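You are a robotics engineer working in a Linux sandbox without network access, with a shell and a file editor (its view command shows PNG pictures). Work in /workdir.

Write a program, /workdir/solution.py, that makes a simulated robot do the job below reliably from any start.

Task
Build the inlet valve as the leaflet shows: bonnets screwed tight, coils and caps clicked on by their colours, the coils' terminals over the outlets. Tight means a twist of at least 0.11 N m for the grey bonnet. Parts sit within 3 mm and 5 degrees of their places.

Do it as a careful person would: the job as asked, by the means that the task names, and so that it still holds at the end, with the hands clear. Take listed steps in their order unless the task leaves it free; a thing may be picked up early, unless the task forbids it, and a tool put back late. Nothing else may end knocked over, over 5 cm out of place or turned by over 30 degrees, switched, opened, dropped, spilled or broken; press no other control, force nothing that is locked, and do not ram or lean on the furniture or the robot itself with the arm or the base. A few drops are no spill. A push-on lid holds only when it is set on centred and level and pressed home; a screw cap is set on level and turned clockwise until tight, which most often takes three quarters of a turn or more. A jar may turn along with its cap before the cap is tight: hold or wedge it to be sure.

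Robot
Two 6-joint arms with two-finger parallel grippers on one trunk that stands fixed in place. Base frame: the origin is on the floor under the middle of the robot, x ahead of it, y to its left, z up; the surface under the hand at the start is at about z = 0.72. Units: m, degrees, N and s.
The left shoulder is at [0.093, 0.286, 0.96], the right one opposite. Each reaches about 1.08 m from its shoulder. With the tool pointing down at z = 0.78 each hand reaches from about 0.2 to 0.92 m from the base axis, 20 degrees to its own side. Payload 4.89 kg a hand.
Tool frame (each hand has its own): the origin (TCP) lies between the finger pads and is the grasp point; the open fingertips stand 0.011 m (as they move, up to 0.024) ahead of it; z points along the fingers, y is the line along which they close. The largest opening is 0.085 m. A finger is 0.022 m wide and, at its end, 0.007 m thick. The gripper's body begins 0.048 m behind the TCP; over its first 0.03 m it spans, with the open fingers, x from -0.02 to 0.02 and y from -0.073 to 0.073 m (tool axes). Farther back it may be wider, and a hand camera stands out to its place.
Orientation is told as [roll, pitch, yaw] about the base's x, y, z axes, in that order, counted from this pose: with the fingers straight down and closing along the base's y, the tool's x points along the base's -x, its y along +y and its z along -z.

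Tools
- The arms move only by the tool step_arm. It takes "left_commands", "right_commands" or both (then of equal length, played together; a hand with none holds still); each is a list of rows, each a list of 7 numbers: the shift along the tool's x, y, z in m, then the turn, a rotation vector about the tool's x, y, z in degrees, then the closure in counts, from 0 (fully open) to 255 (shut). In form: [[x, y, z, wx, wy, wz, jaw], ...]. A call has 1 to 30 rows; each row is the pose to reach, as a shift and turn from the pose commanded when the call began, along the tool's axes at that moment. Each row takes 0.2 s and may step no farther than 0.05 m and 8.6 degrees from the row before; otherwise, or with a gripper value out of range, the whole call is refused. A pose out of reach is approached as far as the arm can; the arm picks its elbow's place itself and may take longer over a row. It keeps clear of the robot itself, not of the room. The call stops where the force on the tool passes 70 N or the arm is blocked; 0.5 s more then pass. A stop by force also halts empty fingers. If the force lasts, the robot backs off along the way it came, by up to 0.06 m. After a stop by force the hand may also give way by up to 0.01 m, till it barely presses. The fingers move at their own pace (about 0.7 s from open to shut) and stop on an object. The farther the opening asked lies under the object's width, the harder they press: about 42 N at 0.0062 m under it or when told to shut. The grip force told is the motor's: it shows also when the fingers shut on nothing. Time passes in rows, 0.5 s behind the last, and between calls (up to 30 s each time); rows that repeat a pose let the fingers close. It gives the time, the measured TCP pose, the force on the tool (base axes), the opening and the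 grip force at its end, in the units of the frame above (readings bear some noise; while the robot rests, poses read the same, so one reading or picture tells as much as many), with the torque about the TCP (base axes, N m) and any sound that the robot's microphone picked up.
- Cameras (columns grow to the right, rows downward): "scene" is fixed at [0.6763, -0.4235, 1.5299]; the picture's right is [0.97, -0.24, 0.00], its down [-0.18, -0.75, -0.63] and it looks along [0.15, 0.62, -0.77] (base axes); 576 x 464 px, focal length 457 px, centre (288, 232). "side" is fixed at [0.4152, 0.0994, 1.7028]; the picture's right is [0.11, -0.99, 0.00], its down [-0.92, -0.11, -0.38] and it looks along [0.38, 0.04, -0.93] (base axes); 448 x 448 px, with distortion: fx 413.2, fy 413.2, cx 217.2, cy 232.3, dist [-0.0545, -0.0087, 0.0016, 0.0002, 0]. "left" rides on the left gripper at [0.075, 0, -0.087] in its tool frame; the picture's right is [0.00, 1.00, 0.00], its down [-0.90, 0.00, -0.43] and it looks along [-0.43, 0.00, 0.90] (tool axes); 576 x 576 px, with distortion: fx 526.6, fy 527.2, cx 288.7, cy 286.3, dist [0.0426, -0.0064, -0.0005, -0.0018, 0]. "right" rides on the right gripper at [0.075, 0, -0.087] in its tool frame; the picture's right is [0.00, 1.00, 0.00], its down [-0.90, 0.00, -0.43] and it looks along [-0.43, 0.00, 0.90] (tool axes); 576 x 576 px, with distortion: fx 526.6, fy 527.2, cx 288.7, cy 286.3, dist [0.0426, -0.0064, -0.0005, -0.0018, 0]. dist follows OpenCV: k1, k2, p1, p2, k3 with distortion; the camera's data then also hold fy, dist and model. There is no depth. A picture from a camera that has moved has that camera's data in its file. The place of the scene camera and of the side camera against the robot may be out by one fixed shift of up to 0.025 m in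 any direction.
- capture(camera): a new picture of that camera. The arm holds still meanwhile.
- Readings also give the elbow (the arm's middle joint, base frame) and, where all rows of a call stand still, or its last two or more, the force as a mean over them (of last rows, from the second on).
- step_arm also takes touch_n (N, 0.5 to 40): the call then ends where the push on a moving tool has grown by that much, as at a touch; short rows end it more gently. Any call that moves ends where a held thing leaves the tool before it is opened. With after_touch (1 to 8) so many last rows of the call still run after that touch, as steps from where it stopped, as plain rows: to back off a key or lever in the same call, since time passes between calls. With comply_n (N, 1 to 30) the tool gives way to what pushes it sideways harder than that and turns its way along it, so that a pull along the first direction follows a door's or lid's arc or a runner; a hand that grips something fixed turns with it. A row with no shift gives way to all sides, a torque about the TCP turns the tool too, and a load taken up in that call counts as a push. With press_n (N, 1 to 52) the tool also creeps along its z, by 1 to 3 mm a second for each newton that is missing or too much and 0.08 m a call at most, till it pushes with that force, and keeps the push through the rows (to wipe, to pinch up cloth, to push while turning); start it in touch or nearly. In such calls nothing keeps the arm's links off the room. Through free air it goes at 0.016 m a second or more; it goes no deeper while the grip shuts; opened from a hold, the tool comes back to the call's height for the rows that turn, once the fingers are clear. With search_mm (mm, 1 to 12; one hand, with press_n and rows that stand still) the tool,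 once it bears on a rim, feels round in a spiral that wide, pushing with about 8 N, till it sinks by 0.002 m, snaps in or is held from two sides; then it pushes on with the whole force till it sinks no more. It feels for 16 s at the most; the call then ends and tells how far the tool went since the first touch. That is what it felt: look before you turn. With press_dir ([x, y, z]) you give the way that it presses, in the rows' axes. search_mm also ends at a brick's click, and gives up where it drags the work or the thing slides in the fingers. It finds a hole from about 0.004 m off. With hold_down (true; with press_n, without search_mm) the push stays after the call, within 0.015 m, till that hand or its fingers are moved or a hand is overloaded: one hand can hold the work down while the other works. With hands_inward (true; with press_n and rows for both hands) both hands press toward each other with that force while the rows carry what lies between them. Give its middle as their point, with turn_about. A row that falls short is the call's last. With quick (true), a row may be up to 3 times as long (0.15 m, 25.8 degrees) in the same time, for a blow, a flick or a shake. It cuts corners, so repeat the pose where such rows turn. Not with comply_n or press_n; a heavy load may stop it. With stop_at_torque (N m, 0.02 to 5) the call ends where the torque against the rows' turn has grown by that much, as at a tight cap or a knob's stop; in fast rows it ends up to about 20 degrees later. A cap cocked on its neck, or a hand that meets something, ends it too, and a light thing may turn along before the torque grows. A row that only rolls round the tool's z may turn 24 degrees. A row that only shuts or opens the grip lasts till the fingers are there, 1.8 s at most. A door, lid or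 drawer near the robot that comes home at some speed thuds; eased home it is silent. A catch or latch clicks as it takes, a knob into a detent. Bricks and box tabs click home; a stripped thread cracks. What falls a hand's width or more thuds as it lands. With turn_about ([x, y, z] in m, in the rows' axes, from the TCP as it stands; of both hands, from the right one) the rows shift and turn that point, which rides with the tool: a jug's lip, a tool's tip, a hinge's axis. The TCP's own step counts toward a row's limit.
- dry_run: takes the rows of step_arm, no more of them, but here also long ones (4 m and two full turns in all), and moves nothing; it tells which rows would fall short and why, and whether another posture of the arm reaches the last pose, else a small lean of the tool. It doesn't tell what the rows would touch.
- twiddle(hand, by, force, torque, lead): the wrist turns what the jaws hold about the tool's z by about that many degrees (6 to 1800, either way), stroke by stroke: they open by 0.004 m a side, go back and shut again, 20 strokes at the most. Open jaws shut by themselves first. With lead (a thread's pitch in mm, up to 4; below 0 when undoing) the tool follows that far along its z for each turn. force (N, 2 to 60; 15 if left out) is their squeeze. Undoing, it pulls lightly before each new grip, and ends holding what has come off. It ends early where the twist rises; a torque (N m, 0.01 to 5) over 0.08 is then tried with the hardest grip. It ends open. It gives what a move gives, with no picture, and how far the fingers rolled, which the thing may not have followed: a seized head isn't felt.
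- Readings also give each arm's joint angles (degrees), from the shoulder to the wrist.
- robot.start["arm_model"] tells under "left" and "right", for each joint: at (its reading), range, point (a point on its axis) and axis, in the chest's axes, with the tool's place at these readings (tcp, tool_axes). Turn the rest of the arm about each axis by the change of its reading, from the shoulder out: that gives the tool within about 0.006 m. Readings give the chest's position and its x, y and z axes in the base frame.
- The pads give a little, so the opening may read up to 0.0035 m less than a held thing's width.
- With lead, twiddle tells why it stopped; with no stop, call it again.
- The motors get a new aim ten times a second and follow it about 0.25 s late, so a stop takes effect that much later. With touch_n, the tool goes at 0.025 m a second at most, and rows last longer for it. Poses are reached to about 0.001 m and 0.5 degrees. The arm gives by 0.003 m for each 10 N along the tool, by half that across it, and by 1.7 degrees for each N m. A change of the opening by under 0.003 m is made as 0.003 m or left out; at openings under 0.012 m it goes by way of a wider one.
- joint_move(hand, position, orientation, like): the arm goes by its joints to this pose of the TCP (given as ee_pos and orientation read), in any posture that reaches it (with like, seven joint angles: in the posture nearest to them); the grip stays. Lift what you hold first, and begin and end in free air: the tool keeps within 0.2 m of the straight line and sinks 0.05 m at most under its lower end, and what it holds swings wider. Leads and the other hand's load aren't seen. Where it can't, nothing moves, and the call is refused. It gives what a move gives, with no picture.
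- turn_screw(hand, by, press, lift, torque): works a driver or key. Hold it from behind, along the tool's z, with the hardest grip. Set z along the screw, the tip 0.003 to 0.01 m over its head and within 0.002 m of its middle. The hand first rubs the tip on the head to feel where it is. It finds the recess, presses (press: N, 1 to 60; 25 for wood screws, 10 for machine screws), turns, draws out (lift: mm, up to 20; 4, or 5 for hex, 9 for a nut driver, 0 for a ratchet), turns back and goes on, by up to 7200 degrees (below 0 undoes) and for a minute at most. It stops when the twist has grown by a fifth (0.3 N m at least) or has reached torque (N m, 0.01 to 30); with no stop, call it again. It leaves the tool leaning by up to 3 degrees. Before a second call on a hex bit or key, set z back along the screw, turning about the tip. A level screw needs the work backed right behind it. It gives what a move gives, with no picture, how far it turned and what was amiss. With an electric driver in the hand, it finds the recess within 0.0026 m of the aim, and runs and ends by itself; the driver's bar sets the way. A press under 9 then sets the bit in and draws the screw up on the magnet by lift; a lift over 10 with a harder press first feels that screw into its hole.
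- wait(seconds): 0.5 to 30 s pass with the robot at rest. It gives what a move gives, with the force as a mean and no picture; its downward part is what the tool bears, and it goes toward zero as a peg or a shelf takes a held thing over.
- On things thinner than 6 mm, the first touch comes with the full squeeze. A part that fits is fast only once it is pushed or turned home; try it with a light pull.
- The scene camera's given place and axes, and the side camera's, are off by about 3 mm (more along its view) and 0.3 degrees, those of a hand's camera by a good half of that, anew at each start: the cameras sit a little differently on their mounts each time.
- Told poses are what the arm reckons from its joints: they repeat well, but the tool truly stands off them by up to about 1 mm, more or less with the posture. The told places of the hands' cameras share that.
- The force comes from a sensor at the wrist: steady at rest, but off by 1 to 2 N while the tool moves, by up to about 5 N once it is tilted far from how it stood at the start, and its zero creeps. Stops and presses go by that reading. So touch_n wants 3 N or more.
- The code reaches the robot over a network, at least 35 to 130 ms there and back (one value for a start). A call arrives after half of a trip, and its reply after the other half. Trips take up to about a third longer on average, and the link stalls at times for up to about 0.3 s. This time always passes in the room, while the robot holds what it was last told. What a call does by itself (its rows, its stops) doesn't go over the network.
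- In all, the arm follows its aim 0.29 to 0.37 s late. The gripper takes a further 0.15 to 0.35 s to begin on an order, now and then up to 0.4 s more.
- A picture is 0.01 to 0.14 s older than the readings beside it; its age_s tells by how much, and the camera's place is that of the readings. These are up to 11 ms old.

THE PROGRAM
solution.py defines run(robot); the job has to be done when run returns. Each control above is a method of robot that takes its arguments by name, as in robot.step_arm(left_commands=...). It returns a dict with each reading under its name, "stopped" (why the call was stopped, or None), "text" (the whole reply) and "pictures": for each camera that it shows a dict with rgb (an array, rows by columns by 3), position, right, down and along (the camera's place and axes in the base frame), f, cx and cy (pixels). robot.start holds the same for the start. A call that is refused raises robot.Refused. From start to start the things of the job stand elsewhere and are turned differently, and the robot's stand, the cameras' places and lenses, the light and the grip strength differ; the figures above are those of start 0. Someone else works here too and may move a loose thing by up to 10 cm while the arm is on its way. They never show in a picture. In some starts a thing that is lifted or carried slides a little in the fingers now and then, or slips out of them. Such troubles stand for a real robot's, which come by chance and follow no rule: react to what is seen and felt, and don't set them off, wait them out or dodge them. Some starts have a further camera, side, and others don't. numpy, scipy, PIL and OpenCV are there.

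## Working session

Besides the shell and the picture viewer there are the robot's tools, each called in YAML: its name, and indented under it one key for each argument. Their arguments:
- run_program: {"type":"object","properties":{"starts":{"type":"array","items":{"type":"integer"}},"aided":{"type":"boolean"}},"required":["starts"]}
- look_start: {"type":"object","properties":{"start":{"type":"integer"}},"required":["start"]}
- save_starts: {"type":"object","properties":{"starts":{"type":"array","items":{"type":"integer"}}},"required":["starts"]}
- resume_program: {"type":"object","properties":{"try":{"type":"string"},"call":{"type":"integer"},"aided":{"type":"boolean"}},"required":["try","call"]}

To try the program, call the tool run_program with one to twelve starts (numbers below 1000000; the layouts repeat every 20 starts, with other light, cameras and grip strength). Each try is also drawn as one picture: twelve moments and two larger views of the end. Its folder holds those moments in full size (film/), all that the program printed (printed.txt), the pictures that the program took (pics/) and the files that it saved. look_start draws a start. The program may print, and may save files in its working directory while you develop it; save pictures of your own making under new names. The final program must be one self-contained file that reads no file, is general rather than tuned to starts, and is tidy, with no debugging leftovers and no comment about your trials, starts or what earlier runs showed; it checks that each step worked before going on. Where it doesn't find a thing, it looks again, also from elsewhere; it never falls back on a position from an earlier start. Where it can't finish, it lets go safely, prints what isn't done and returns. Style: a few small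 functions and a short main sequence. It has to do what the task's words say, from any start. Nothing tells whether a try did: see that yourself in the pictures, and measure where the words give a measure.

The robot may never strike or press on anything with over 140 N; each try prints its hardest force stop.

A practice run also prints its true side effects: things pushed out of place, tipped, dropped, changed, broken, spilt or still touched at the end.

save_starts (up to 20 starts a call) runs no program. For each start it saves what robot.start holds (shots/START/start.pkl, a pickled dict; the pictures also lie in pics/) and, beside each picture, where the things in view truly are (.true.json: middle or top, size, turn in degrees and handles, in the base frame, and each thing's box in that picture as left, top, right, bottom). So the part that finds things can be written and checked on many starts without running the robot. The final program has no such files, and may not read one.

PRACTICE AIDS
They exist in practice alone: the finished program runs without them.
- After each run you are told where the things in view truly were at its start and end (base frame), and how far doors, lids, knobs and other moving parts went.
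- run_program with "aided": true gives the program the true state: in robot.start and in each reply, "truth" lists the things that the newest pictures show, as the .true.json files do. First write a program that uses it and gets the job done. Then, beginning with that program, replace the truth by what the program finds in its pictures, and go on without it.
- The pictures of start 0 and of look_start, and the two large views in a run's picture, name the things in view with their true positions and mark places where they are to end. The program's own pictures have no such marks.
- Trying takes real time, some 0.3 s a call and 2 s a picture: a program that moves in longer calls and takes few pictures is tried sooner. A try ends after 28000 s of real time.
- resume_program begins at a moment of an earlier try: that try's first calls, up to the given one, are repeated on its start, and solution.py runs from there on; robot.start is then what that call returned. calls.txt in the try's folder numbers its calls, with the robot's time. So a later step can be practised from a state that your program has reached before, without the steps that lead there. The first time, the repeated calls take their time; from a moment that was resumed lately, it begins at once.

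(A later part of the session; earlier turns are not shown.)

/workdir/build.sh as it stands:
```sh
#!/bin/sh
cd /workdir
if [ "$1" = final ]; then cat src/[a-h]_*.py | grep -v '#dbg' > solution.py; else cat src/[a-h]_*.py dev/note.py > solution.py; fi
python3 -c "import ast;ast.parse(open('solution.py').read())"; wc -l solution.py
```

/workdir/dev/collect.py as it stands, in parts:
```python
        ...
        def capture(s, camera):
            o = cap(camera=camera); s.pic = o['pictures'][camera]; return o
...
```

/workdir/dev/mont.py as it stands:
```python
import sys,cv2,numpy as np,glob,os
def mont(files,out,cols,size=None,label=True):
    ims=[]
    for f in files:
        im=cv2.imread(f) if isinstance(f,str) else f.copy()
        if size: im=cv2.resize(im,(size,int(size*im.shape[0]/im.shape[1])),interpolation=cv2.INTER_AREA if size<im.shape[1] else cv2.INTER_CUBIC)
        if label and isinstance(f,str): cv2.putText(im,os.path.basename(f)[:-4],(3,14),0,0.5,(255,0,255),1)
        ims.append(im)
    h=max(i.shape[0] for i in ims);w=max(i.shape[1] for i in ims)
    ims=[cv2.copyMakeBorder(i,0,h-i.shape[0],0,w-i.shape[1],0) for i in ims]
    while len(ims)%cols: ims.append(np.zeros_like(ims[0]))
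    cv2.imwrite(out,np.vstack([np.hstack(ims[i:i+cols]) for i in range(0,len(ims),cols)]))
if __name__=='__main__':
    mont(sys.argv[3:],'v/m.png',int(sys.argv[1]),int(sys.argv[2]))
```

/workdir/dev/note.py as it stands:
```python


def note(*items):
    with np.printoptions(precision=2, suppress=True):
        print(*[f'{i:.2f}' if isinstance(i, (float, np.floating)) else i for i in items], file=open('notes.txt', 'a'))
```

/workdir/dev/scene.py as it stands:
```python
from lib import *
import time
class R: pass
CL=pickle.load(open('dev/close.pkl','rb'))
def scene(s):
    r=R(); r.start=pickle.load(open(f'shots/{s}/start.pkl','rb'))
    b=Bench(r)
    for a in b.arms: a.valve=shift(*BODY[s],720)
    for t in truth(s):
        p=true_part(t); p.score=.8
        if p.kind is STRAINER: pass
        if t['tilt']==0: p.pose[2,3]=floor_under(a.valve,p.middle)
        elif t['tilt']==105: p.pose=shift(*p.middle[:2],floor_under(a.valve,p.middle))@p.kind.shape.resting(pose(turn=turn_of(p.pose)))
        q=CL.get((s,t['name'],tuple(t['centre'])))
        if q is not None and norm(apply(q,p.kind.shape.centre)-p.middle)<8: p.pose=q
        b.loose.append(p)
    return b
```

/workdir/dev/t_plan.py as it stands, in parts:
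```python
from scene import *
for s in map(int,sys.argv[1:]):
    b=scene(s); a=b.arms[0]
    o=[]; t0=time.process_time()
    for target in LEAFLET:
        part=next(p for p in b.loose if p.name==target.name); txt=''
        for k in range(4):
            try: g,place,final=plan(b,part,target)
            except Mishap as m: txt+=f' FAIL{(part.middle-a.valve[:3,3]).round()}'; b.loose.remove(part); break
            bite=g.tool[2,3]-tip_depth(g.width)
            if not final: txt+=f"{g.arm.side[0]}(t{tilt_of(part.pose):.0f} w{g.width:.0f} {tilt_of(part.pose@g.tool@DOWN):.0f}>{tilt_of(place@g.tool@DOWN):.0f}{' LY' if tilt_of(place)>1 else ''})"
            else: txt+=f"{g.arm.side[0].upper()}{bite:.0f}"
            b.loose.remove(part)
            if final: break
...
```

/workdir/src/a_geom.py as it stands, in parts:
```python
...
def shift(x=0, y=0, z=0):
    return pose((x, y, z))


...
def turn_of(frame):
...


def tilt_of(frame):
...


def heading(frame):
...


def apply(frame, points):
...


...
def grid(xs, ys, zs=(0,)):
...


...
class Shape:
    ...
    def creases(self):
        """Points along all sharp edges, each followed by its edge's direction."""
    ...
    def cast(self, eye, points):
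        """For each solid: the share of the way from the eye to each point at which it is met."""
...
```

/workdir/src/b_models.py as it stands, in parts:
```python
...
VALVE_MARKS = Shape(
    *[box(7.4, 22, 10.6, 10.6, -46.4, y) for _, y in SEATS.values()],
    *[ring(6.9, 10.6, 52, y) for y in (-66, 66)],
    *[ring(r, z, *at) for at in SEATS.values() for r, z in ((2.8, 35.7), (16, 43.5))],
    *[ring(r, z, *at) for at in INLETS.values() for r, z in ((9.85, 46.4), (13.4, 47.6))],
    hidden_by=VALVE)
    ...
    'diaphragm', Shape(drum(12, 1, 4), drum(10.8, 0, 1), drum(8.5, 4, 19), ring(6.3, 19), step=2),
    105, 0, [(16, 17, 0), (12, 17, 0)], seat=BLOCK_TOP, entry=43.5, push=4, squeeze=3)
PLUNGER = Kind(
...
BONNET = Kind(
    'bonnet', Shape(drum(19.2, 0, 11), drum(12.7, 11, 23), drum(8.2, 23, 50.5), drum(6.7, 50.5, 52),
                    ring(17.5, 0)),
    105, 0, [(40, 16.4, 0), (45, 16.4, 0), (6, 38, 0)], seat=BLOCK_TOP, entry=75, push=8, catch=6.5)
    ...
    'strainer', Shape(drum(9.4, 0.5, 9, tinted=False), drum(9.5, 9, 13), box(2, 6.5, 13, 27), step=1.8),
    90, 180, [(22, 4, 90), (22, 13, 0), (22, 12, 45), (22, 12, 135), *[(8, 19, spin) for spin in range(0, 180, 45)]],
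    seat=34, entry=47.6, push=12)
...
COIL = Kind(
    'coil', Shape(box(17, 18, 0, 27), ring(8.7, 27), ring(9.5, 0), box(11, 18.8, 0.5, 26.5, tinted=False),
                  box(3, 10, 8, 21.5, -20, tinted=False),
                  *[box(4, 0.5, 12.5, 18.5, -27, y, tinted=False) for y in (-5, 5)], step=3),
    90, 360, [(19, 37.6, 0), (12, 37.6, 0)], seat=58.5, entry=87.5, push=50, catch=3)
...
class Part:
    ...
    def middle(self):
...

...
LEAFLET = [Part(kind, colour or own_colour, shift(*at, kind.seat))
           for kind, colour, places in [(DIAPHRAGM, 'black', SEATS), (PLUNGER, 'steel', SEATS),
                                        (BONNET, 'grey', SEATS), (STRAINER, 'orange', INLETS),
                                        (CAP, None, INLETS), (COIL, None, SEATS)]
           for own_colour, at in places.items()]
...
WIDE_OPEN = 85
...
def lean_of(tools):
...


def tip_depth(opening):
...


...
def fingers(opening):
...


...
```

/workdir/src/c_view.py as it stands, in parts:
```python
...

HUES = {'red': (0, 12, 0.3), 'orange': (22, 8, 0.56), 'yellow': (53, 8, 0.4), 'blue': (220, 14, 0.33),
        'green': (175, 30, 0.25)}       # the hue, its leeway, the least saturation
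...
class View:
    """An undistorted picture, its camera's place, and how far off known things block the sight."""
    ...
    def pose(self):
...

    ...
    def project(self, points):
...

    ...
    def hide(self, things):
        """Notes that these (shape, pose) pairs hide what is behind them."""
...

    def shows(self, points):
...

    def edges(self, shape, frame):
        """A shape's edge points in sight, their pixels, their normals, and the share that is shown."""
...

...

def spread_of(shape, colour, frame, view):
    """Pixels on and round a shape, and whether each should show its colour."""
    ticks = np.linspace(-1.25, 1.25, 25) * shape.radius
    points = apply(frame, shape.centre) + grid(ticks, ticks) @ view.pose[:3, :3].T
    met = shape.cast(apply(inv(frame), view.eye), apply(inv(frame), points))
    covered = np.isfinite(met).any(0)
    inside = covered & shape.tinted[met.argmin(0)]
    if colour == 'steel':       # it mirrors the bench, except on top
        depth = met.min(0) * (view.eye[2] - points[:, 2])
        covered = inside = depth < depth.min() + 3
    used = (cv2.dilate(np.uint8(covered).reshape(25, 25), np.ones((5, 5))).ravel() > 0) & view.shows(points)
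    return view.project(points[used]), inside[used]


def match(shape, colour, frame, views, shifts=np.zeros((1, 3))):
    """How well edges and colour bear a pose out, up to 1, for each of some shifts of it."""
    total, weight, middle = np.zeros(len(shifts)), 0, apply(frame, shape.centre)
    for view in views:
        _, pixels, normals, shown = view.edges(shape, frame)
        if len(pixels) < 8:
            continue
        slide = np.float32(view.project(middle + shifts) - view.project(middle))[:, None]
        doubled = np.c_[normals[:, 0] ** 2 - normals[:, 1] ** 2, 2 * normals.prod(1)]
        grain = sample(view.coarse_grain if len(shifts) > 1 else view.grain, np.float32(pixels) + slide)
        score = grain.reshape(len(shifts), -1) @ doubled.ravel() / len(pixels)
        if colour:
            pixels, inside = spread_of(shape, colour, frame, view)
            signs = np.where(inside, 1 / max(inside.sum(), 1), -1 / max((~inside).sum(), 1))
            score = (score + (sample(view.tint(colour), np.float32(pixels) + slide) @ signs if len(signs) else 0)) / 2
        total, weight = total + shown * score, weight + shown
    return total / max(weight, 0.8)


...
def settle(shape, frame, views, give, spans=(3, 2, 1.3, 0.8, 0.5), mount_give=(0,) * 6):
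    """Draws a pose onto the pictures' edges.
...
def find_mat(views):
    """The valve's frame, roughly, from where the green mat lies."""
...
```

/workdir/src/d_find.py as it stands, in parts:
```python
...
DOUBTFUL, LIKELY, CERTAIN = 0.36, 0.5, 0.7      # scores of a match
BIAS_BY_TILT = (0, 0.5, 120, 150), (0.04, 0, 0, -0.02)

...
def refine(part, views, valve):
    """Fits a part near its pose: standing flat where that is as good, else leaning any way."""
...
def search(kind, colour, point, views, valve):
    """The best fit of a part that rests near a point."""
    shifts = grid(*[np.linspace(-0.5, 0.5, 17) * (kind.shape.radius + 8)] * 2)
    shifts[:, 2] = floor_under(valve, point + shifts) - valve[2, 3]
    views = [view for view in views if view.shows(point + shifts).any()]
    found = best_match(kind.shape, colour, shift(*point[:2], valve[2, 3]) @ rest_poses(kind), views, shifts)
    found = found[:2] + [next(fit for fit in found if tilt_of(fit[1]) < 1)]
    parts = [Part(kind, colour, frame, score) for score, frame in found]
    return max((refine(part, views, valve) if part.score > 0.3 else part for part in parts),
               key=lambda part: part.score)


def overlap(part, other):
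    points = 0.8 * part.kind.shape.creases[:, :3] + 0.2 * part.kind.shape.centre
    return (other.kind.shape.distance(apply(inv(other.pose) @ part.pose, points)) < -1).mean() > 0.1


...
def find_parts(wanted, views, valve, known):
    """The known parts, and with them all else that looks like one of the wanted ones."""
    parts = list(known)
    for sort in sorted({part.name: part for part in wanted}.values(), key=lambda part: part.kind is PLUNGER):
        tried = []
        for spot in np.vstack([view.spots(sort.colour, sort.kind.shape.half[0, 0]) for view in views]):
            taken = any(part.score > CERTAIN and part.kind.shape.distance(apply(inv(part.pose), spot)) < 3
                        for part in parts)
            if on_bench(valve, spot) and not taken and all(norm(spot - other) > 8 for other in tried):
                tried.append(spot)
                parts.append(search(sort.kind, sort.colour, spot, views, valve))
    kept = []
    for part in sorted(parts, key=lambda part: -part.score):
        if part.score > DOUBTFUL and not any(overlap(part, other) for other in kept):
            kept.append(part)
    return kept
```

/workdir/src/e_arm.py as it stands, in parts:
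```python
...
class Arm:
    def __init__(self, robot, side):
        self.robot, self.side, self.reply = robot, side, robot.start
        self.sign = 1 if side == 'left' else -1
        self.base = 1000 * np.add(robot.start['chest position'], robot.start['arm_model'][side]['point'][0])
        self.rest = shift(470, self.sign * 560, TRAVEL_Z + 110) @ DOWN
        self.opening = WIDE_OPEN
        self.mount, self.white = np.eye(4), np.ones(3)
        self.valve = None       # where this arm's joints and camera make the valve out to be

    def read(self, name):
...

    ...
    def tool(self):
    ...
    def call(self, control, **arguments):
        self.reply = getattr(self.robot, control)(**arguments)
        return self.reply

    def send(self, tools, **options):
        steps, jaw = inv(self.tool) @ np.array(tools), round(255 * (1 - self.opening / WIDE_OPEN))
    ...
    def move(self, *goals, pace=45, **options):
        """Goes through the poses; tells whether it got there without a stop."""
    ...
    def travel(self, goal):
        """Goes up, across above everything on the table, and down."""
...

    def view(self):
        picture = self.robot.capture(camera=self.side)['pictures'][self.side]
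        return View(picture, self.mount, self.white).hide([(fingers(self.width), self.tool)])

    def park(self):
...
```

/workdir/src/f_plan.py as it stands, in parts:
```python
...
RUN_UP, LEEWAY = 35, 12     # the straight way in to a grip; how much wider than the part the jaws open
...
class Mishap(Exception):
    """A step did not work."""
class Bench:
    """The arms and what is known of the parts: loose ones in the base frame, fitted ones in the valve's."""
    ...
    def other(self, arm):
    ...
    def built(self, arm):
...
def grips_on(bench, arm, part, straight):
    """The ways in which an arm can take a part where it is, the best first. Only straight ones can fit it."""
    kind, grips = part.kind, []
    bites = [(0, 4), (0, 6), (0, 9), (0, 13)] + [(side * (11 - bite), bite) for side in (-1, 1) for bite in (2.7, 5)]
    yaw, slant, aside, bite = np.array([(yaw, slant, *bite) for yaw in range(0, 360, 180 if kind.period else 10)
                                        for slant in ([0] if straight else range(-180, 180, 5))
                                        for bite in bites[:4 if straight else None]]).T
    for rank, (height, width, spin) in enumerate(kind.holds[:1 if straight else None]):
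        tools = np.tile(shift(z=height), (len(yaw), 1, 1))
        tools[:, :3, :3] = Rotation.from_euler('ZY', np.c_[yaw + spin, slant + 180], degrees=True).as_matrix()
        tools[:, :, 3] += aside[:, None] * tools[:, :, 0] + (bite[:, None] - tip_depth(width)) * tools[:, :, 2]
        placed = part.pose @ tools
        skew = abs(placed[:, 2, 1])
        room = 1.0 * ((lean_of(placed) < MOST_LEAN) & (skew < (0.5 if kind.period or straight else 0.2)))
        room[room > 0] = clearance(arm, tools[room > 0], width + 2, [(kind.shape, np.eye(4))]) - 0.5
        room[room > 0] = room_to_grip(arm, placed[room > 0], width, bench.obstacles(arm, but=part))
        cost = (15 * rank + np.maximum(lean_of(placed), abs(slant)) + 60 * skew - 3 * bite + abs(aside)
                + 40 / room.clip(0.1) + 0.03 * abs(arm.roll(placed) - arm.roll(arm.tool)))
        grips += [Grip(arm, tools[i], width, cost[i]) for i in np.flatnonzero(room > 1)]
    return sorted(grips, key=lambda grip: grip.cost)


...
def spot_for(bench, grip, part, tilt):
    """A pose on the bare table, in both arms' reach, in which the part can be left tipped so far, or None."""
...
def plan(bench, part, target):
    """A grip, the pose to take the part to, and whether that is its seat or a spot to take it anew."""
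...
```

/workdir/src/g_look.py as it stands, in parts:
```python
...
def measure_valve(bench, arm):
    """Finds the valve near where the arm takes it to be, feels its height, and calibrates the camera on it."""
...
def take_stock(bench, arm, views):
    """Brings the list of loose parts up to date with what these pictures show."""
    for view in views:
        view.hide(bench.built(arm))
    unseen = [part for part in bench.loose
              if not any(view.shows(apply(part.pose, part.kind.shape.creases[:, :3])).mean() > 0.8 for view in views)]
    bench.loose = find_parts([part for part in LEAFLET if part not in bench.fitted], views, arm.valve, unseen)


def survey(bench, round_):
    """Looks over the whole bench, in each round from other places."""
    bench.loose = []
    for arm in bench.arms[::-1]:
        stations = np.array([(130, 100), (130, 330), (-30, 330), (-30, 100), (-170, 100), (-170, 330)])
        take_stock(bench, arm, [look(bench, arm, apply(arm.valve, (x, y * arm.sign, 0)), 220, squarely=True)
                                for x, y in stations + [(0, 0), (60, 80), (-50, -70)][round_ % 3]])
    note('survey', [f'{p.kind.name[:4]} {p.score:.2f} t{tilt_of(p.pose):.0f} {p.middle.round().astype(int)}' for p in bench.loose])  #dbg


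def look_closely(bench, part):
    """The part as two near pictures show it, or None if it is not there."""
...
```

View /workdir/v/m.png

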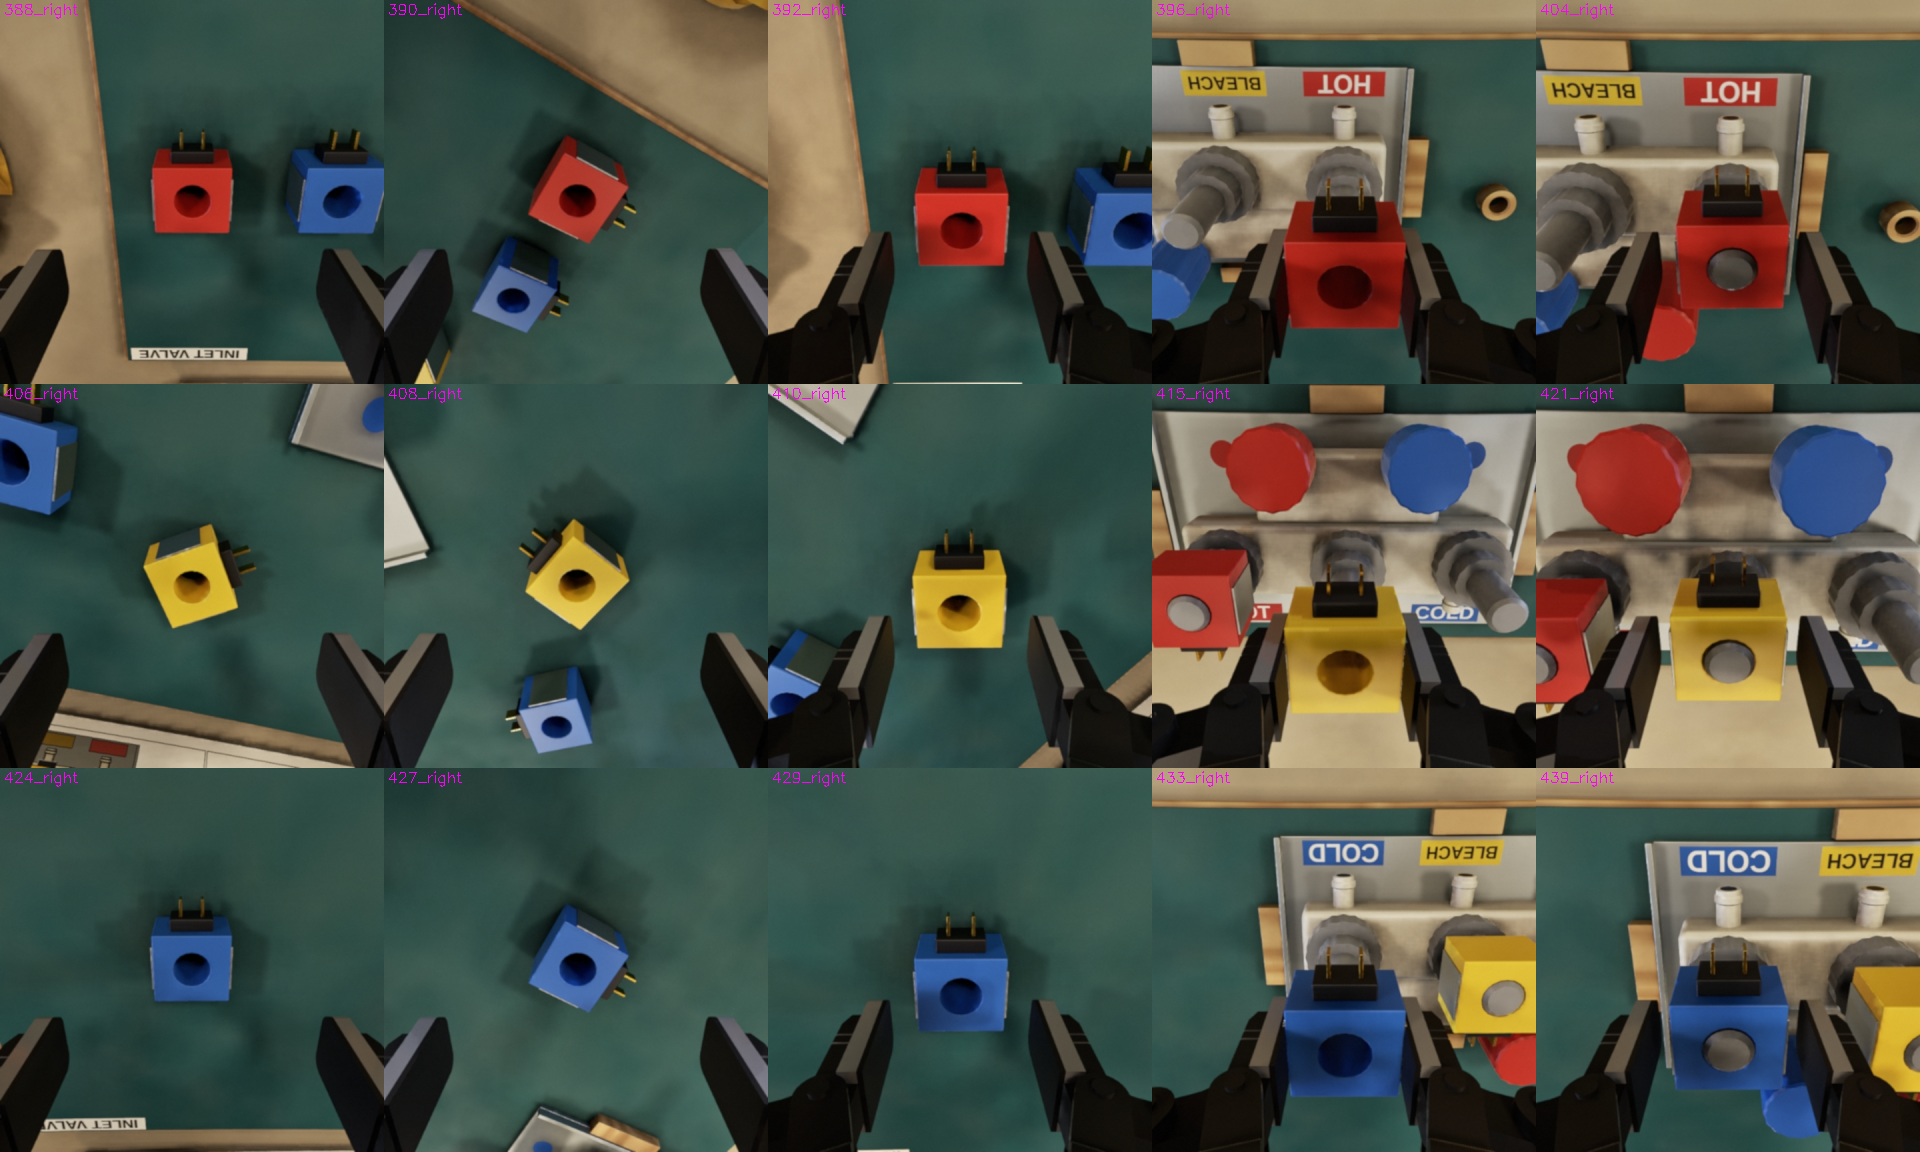

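```bash
cd /workdir && F=($(ls runs/008_start13/pics/*.png)); echo ${F[24]}; python3 dev/mont.py 6 320 ${F[27]} ${F[28]} ${F[32]} ${F[33]} ${F[42]} ${F[43]} ${F[47]} ${F[48]} ${F[57]} ${F[58]} ${F[61]} ${F[62]} ${F[66]} ${F[67]} ${F[92]} ${F[93]} ${F[97]} ${F[98]}
```

```text
runs/008_start13/pics/067_left.png
```

View /workdir/v/m.png

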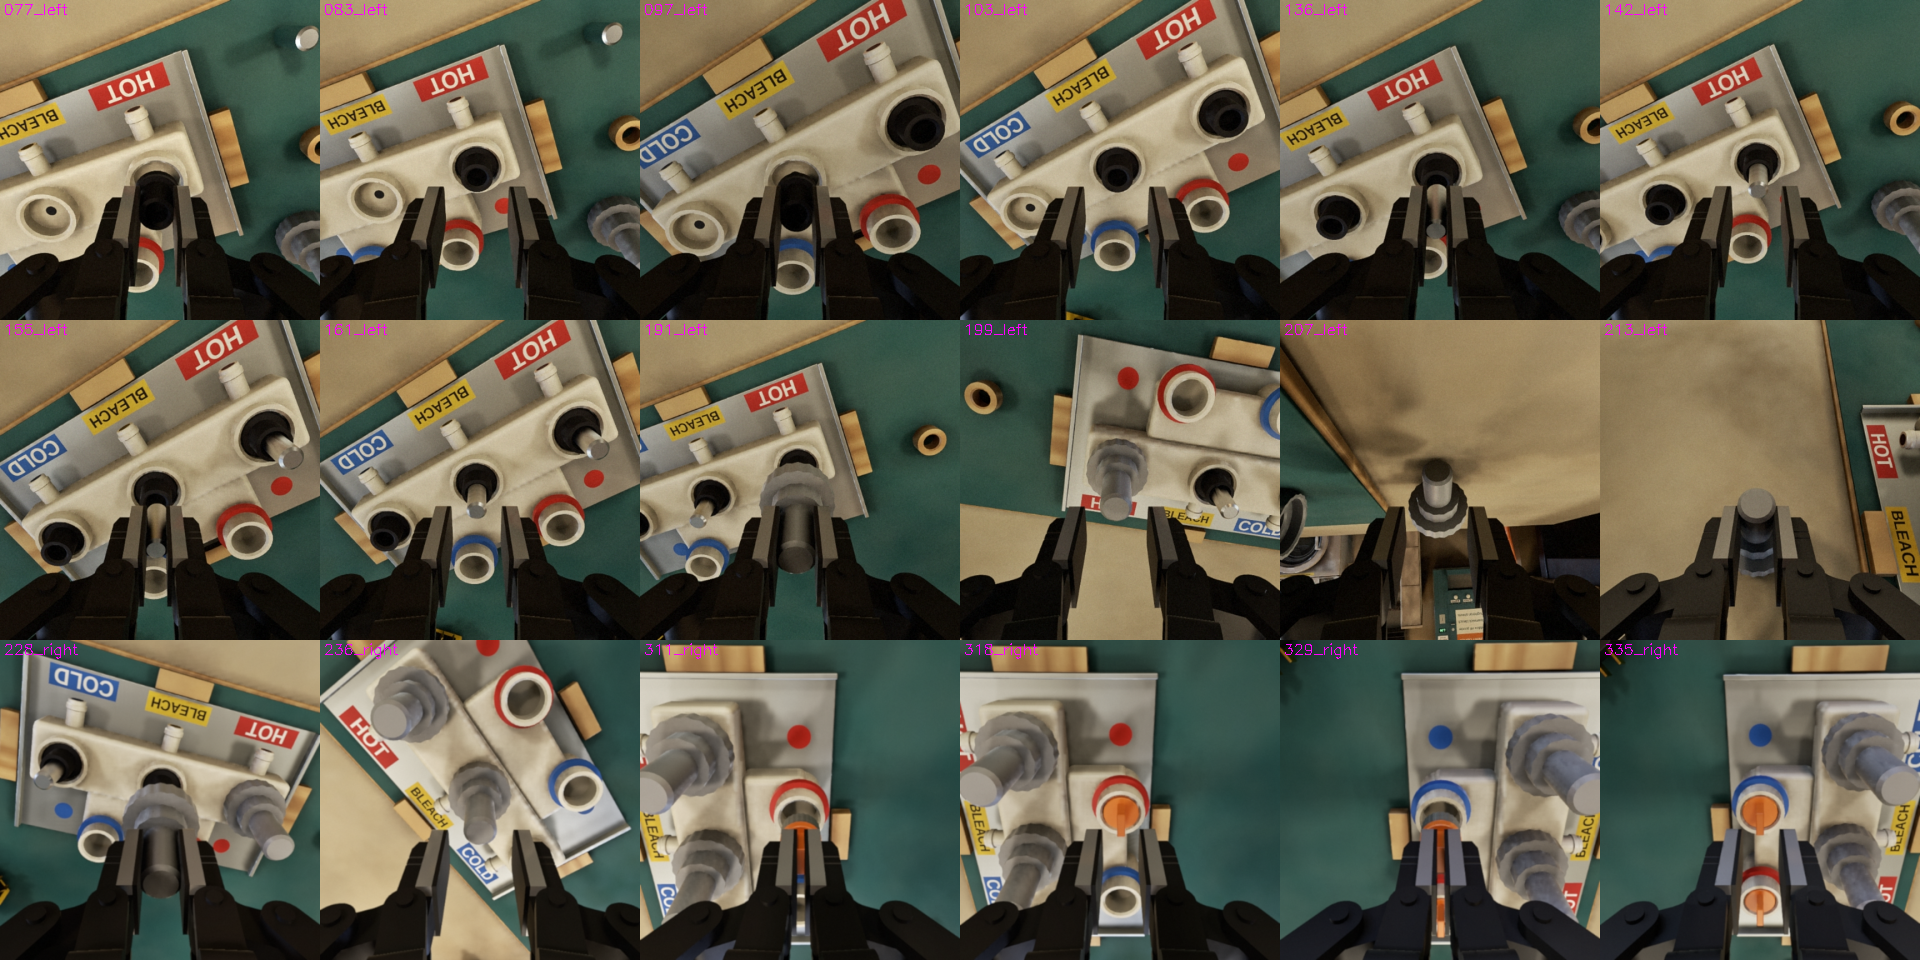

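```bash
cd /workdir && python3 - <<'EOF'
p='src/c_view.py'; s=open(p).read()
s=s.replace("'yellow': (53, 8, 0.4)","'yellow': (49, 11, 0.5)")
a=s.index("def spread_of"); b=s.index("def match(")
s=s[:a]+'''def spread_of(shape, colour, frame, view):
    """Pixels on and round a shape, and whether each should show its colour."""
    ticks = np.linspace(-1.25, 1.25, 25) * shape.radius
    points = apply(frame, shape.centre) + grid(ticks, ticks) @ view.pose[:3, :3].T
    met = shape.cast(apply(inv(frame), view.eye), apply(inv(frame), points))
    covered = np.isfinite(met).any(0)
    points[covered] = view.eye + (points[covered] - view.eye) * met.min(0)[covered, None]
    inside = covered & shape.tinted[met.argmin(0)]
    if colour == 'steel':       # it mirrors the bench, except on top
        covered = inside = covered & (points[:, 2] > points[covered, 2].max(initial=0) - 3)
    used = (cv2.dilate(np.uint8(covered).reshape(25, 25), np.ones((5, 5))).ravel() > 0) & view.shows(points)
    return view.project(points[used]), inside[used]


'''+s[b:]
s=s.replace("max(weight, 0.8)","max(weight, 0.4)")
open(p,'w').write(s)

p='src/d_find.py'; s=open(p).read()
a=s.index("    found = found[:2]"); b=s.index("def overlap")
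s=s[:a]+'''    starts = []
    for score, frame in found:
        if score > max(0.3, found[0][0] - 0.12) and all(norm(turn_of(inv(other) @ frame)) > 40 for other in starts):
            starts.append(frame)
    parts = [refine(Part(kind, colour, frame), views, valve) for frame in starts[:8 if kind.period else 3]]
    level = 0.75 * max([part.score for part in parts], default=0)
    # Of poses that fit about as well, the one that accounts for more edges is right.
    return sorted(parts, key=lambda part: (level - part.score) * sum(
        len(view.edges(kind.shape, part.pose)[0]) for view in views))[:1]


'''+s[b:]
s=s.replace('"""The best fit of a part that rests near a point."""','"""The best fit of a part that rests near a point, in a list that is empty if nothing fits."""')
s=s.replace("parts.append(search(sort.kind, sort.colour, spot, views, valve))","parts += search(sort.kind, sort.colour, spot, views, valve)")
s=s.replace("BIAS_BY_TILT = (0, 0.5, 120, 150), (0.04, 0, 0, -0.02)","BIAS_BY_TILT = (0, 0.01, 120, 150), (0.04, 0, 0, -0.02)")
open(p,'w').write(s)

p='src/g_look.py'; s=open(p).read()
a=s.index("    for view in views:\n        view.hide"); b=s.index("def survey")
s=s[:a]+'''    def gone(part):
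        shape = part.kind.shape
        showing = [view for view in views if view.shows(apply(part.pose, shape.creases[:, :3])).mean() > 0.8]
        return showing and match(shape, part.colour, part.pose, showing, grid(*[range(-2, 3)] * 2)).max() < 0.25

    for view in views:
        view.hide(bench.built(arm))
    wanted = [part for part in LEAFLET if part not in bench.fitted]
    bench.loose = find_parts(wanted, views, arm.valve, [part for part in bench.loose if not gone(part)])
    for v in views: v.log.update(tag='stock', n=len(bench.fitted), loose=[(p.name, p.pose, p.score) for p in bench.loose])  #dbg


'''+s[b:]
s=s.replace("{p.middle.round().astype(int)}' for p in bench.loose]","' for p in bench.loose if p.score < 0.7], len(bench.loose)")
open(p,'w').write(s)

p='src/e_arm.py'; s=open(p).read()
s=s.replace('''        self.reply = getattr(self.robot, control)(**arguments)
''','''        self.reply = getattr(self.robot, control)(**arguments)
        self.heard += str(self.reply.get('heard', ''))
        trace(self, control, arguments)  #dbg
''')
s=s.replace('''        self.opening = WIDE_OPEN
''','''        self.opening, self.heard = WIDE_OPEN, ''
''')
s=s.replace('''    def view(self):
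        picture = self.robot.capture(camera=self.side)['pictures'][self.side]
''','''    def press(self, force, **options):
        self.send([self.tool] * 8, press_n=force, **options)

    def view(self):
        return logged_view(self)  #dbg
        picture = self.robot.capture(camera=self.side)['pictures'][self.side]
''')
open(p,'w').write(s)

p='src/b_models.py'; s=open(p).read()
s=s.replace("push=50","push=12").replace("squeeze=3)","squeeze=4.5)")
open(p,'w').write(s)
EOF
cat >> dev/note.py <<'EOF'


LOG = []


def logged_view(arm):
    import pickle
    reply = arm.robot.capture(camera=arm.side)
    view = View(reply['pictures'][arm.side], arm.mount, arm.white).hide([(fingers(arm.width), arm.tool)])
    view.log = dict(side=arm.side, mount=arm.mount, white=arm.white, valve=arm.valve, tool=arm.tool, width=arm.width, truth=reply.get('truth'), tag='', t=arm.reply['t'])
    LOG.append(view.log)
    pickle.dump(LOG, open('log.pkl', 'wb'))
    return view


def true_of(view, part, frame):
    c = apply(frame, part.kind.shape.centre - (7 * (part.kind is COIL), 0, 0))
    ts = [t for t in view.log['truth'] or [] if t['name'].endswith(part.kind.name)]
    if not ts:
        return ''
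    t = min(ts, key=lambda t: norm(1000 * np.array(t['centre']) - c))
    d = 1000 * np.array(t['centre']) - c
    bad = norm(d) > 2.2 or abs(t['tilt'] - tilt_of(frame)) > 3
    return f"{'OFF' if bad else 'true'} {(d @ view.log['tool'][:3, :3]).round(1)} tilt {t['tilt']}/{tilt_of(frame):.0f}"


def trace(arm, control, arguments):
    r = arm.reply
    odd = {k: str(v)[:160] for k, v in r.items() if v and (k in ('stopped', 'heard') or 'reach' in k)}
    if 'touch_n' in arguments and 'changed by as much' in odd.get('stopped', ''):
        del odd['stopped']
    if odd:
        note('   !', r['t'], control, odd)
EOF
cat > src/h_handle.py <<'EOF'


# ---------------------------------------------------------------- handling

def holding(grip, part):
    return (0.6 * part.kind.holds[0][1] < grip.arm.width < grip.width + 2.5) and grip.arm.read('gripper_force') > 1


def pick_up(bench, grip, part):
    arm, shape = grip.arm, part.kind.shape
    bench.other(arm).park()
    bench.loose.remove(part)
    arm.opening = grip.width + LEEWAY
    if not arm.travel(part.pose @ grip.tool @ shift(z=-RUN_UP)):
        raise Mishap('the hand met something')
    views = [arm.view().hide(bench.built(arm))]
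    frame = settle(shape, part.pose, views, (0.7, 0.7, 0.2, 0, 0, 0), (1.5, 1, 0.5))
    note('  pregrasp', frame[:3, 3] - part.pose[:3, 3], match(shape, part.colour, frame, views), true_of(views[0], part, frame))  #dbg
    views[0].log.update(tag='pre', name=part.name, pose=part.pose, n=len(bench.fitted))  #dbg
    if match(shape, part.colour, frame, views)[0] < DOUBTFUL:
        raise Mishap('it has moved')
    if not arm.move(frame @ grip.tool @ shift(z=-RUN_UP + 5), frame @ grip.tool, pace=5, touch_n=6):
        raise Mishap('the fingers met something')
    arm.grip(grip.width - part.kind.squeeze)
    note('  grip', arm.width, grip.width, arm.read('gripper_force'), arm.read('wrist_force'), (inv(frame @ grip.tool) @ arm.tool)[:3, 3])  #dbg
    if not holding(grip, part):
        raise Mishap('the jaws missed it')


def carry(bench, grip, part, place, height):
    """Holds the part so high over a place; gives the tool's pose at which it will be in that place."""
    arm, shape, held = grip.arm, part.kind.shape, inv(grip.tool)
    if not arm.travel(shift(z=height) @ place @ grip.tool) or not holding(grip, part):
        raise Mishap('it slipped out')
    view = arm.view()
    view.log.update(tag='hand', name=part.name, pose=arm.tool @ held, n=len(bench.fitted))  #dbg
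    frame = settle(shape, arm.tool @ held, [view], (1, 1, 1, 2, 2, 0), (2, 1.3, 0.8, 0.5))
    d = inv(arm.tool) @ frame @ grip.tool; c = apply(held, shape.centre)  #dbg
    note('  in hand', apply(d, c) - c, turn_of(d), match(shape, part.colour, frame, [view]), match(shape, None, frame, [view]), true_of(view, part, arm.tool @ held))  #dbg
    view.hide(bench.built(arm)[1:] + [(shape, frame)])
    valve = settle(VALVE_MARKS, arm.valve, [view], (0.7, 0.7, 0, 0, 0, 0.4), (2, 1.3, 0.8, 0.5))
    note('  valve', valve[:2, 3] - arm.valve[:2, 3], heading(valve) - heading(arm.valve), match(VALVE_MARKS, None, valve, [view]))  #dbg
    return valve


def let_go(grip):
    grip.arm.grip(grip.width + LEEWAY)
    grip.arm.move(grip.arm.tool @ shift(z=-RUN_UP), pace=12)


def set_down(bench, grip, part, place):
    carry(bench, grip, part, place, 15)
    grip.arm.move(shift(z=-3) @ place @ grip.tool, pace=1.5, touch_n=3)
    note('  down', (grip.arm.tool - place @ grip.tool)[:3, 3], grip.arm.read('wrist_force'))  #dbg
    let_go(grip)
    bench.loose.append(Part(part.kind, part.colour, place, 1))


def screw_tight(arm):
    arm.call('twiddle', hand=arm.side, by=1800, force=30, torque=0.16, lead=2)
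    note('  twiddle', arm.reply['fingers rolled'], arm.reply['stopped'])  #dbg


def click_on(arm, forces):
    for force in forces:
        if 'snap' not in arm.heard:
            z = arm.tool[2, 3]  #dbg
            arm.press(force)
            note('  press', force, arm.tool[2, 3] - z, arm.read('wrist_force'))  #dbg
    return 'snap' in arm.heard


def insert(bench, grip, part, place):
    arm, kind = grip.arm, part.kind
    valve = carry(bench, grip, part, place, kind.entry - kind.seat + 12)
    place, arm.valve, arm.heard = valve @ inv(arm.valve) @ place, valve, ''
    home = place @ grip.tool

    def short_by():
        return arm.tool[2, 3] - home[2, 3]

    arm.move(shift(z=short_by() - 3) @ home)
    arm.move(shift(z=-1) @ home, pace=2, touch_n=5)
    note('  down', (arm.tool - home)[:3, 3], arm.read('wrist_force'))  #dbg
    for options in ({}, {'search_mm': 4}):
        if not holding(grip, part):
            raise Mishap('it slipped out')
        arm.press(kind.push, **options)
        note('  press', options, (arm.tool - home)[:3, 3], arm.read('wrist_force'))  #dbg
        if short_by() < kind.catch + 2.5:
            break
    else:
        raise Mishap('it does not go in')
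    if kind is BONNET:
        screw_tight(arm)
    elif kind.catch and not click_on(arm, (20, 28)):
        let_go(grip)
        arm.opening = 20
        top = shift(z=kind.shape.height + tip_depth(20) - grip.tool[2, 3]) @ home
        arm.move(shift(z=8) @ top)
        arm.move(top, pace=2, touch_n=5)
        click_on(arm, (36, 44, 52))
    let_go(grip)


def sits(bench, arm, target):
    """Whether a picture shows the part in its seat."""
    view = arm.view().hide(bench.built(arm))
    view.log.update(tag='sits', n=len(bench.fitted))  #dbg
    shifts = grid([0], [0], np.arange(-6, 12, 0.5))
    scores = match(target.kind.shape, target.colour, arm.valve @ target.pose, [view], shifts)
    note('  sits', scores.max(), shifts[scores.argmax(), 2], match(target.kind.shape, None, arm.valve @ target.pose, [view], shifts).max(), true_of(view, target, arm.valve @ target.pose))  #dbg
    return True


def handle(bench, part, target):
    """Takes a part to its seat or, failing that, to a better spot. Tells whether it is fitted."""
    grip, place, final = plan(bench, part, target)
    note(part.name, part.score, part.middle, 'tilt', tilt_of(part.pose), grip.arm.side, 'w', grip.width, 'lean', lean_of(part.pose @ grip.tool), lean_of(place @ grip.tool), 'to', place[:3, 3], final, 't', max(a.reply['t'] for a in bench.arms))  #dbg
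    try:
        pick_up(bench, grip, part)
        (insert if final else set_down)(bench, grip, part, place)
    except Mishap:
        if holding(grip, part) and (place := spot_for(bench, grip, part, tilt_of(place))) is not None:
            set_down(bench, grip, part, place)
        else:
            let_go(grip)
        raise
    return final and sits(bench, grip.arm, target)


def fit(bench, target):
    """Finds a part and fits it, looking and trying again where that is needed."""
    for attempt in range(14):
        try:
            parts = [part for part in bench.loose if part.name == target.name]
            if not parts:
                survey(bench, attempt)
            elif (part := look_closely(bench, max(parts, key=lambda part: part.score))) and handle(bench, part, target):
                return bench.fitted.append(target)
            if parts and not part: note('NOT THERE', target.name)  #dbg
        except Mishap as mishap:
            note('MISHAP', target.name, mishap)  #dbg
            print(f'{target.name}: {mishap}')
    raise Mishap(f'could not fit the {target.name}')


def run(robot):
    bench = Bench(robot)
    try:
        valve = find_mat([View(picture) for picture in robot.start['pictures'].values()])
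        for arm in bench.arms:
            arm.valve = valve
            measure_valve(bench, arm)
            valve = arm.valve
        for target in LEAFLET:
            fit(bench, target)
    except (Mishap, robot.Refused) as mishap:
        print(f'Stopped: {mishap}. Not fitted:', ', '.join(part.name for part in LEAFLET if part not in bench.fitted))
    for arm in bench.arms:
        arm.park()
    arm.view()  #dbg
EOF
export OMP_NUM_THREADS=1 OPENBLAS_NUM_THREADS=1; python3 dev/t_close.py 2 8 24 25 27 29 30 > /tmp/a & python3 dev/t_close.py 31 32 33 35 36 38 39 > /tmp/b; wait; cat /tmp/a /tmp/b | cut -d' ' -f1,3,4,9-; ./build.sh; rm /tmp/close*.pkl
```

```text
2 diaphragm 105 0.68 t105 az-180 [-0.1  0.2  0.7] 2s ['diap0.68'] BAD []
2 inlet cap cap 0.88 t89 az-179 [-0.5  0.7 -0.2] 2s [] BAD ['plun0.41']
8 diaphragm 104 0.67 t104 az89 [-0.3 -0.7  0.8] 3s ['diap0.67'] BAD []
8 bonnet 116 0.81 t116 az93 [-0.1 -1.5  0.4] 2s ['diap0.66'] BAD []
8 inlet cap cap 0.88 t18 az-179 [ 0.2  0.5 -0.9] 3s [] BAD []
24 diaphragm 28 0.83 t28 az179 [ 0.3 -0.3  0.9] 1s [] BAD []
25 bonnet 85 0.80 t85 az-93 [ 0.4 -0.4 -0.7] 2s [] BAD ['diap0.42']
27 coil 14 0.90 t13 az-88 [ 0.1 -1.   0.1] 9s [] BAD []
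30 inlet strainer strainer 0.73 t88 az180 [-1.6 -0.3 -0.5] 4s [] BAD []
31 diaphragm 30 0.79 t30 az179 [-0.3  0.2 -1.2] 2s [] BAD ['plun0.45']
31 inlet cap cap 0.89 t15 az-179 [ 0.3  0.6 -1.4] 1s [] BAD []
32 diaphragm 28 0.74 t0 az0 [-2.8 47.8  2.1] 2s [] BAD ['diap0.60', 'plun0.45']
32 inlet strainer strainer 0.60 t91 az179 [-0.4  1.   0.6] 3s ['stra0.60'] BAD []
33 inlet cap cap 0.85 t89 az-178 [0.1 0.3 0. ] 1s [] BAD []
35 coil 22 0.87 t21 az-90 [ 0.2  0.8 -0.6] 8s [] BAD []
36 plunger 90 0.68 t91 az-169 [ 0.3  0.  -0.7] 2s ['plun0.68'] BAD []
36 bonnet 93 0.77 t93 az-63 [-0.1 -0.2 -0.5] 2s [] BAD ['plun0.39']
36 coil 12 0.84 t13 az-91 [-0.2  0.6 -1. ] 10s [] BAD []
38 inlet strainer strainer 0.67 t93 az173 [-0.1 -0.7 -0.9] 3s ['stra0.67'] BAD []
38 coil 13 0.83 t13 az-91 [ 0.1 -0.7 -3.4] 11s [] BAD ['coil0.38']
39 inlet strainer strainer 0.59 t91 az-172 [-0.9 -0.9  1.3] 3s ['stra0.59'] BAD []
39 coil 13 0.85 t12 az-90 [-0.5 -0.2  0. ] 9s [] BAD []
1095 solution.py
```

```bash
cd /workdir && python3 - <<'EOF'
p='src/b_models.py'; s=open(p).read()
s=s.replace("[(22, 4, 90), (22, 13, 0), (22, 12, 45), (22, 12, 135), *[(8, 19, spin) for spin in range(0, 180, 45)]]","[(22, 4, 90), *[(*hold, spin) for hold in ((22, 13.5), (8, 19)) for spin in range(0, 180, 15)]]")
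open(p,'w').write(s)
p='src/f_plan.py'; s=open(p).read()
s=s.replace("15 * rank +","12 * min(rank, 2) +")
open(p,'w').write(s)
EOF
export OMP_NUM_THREADS=1 OPENBLAS_NUM_THREADS=1; python3 dev/t_plan.py 10 12 18 19 | sed 's/ [LR]\b//g'; ./build.sh
```

```text
10 4s bon:l(t105 w16 45>60)R27 bon:l(t105 w38 30>30 LY)l(t105 w16 55>50)R27 str:r(t88 w14 43>45)R16 coi:r(t0 w38 5>5)R6
12 4s bon:l(t105 w38 5>5 LY)r(t105 w16 55>50)L27 bon:l(t105 w16 55>50)L27 str:r(t91 w19 31>30 LY)l(t90 w14 45>45)L16
18 4s bon:l(t105 w16 10>0 LY)r(t105 w16 55>50)L27 bon:l(t105 w16 55>50)L27 str:r(t93 w14 48>45)L16 coi:r(t0 w38 10>10)L6
19 3s bon:l(t105 w16 55>50)L27 bon:l(t105 w16 55>50)L27 str:r(t91 w14 46>45)L16
1095 solution.py
```

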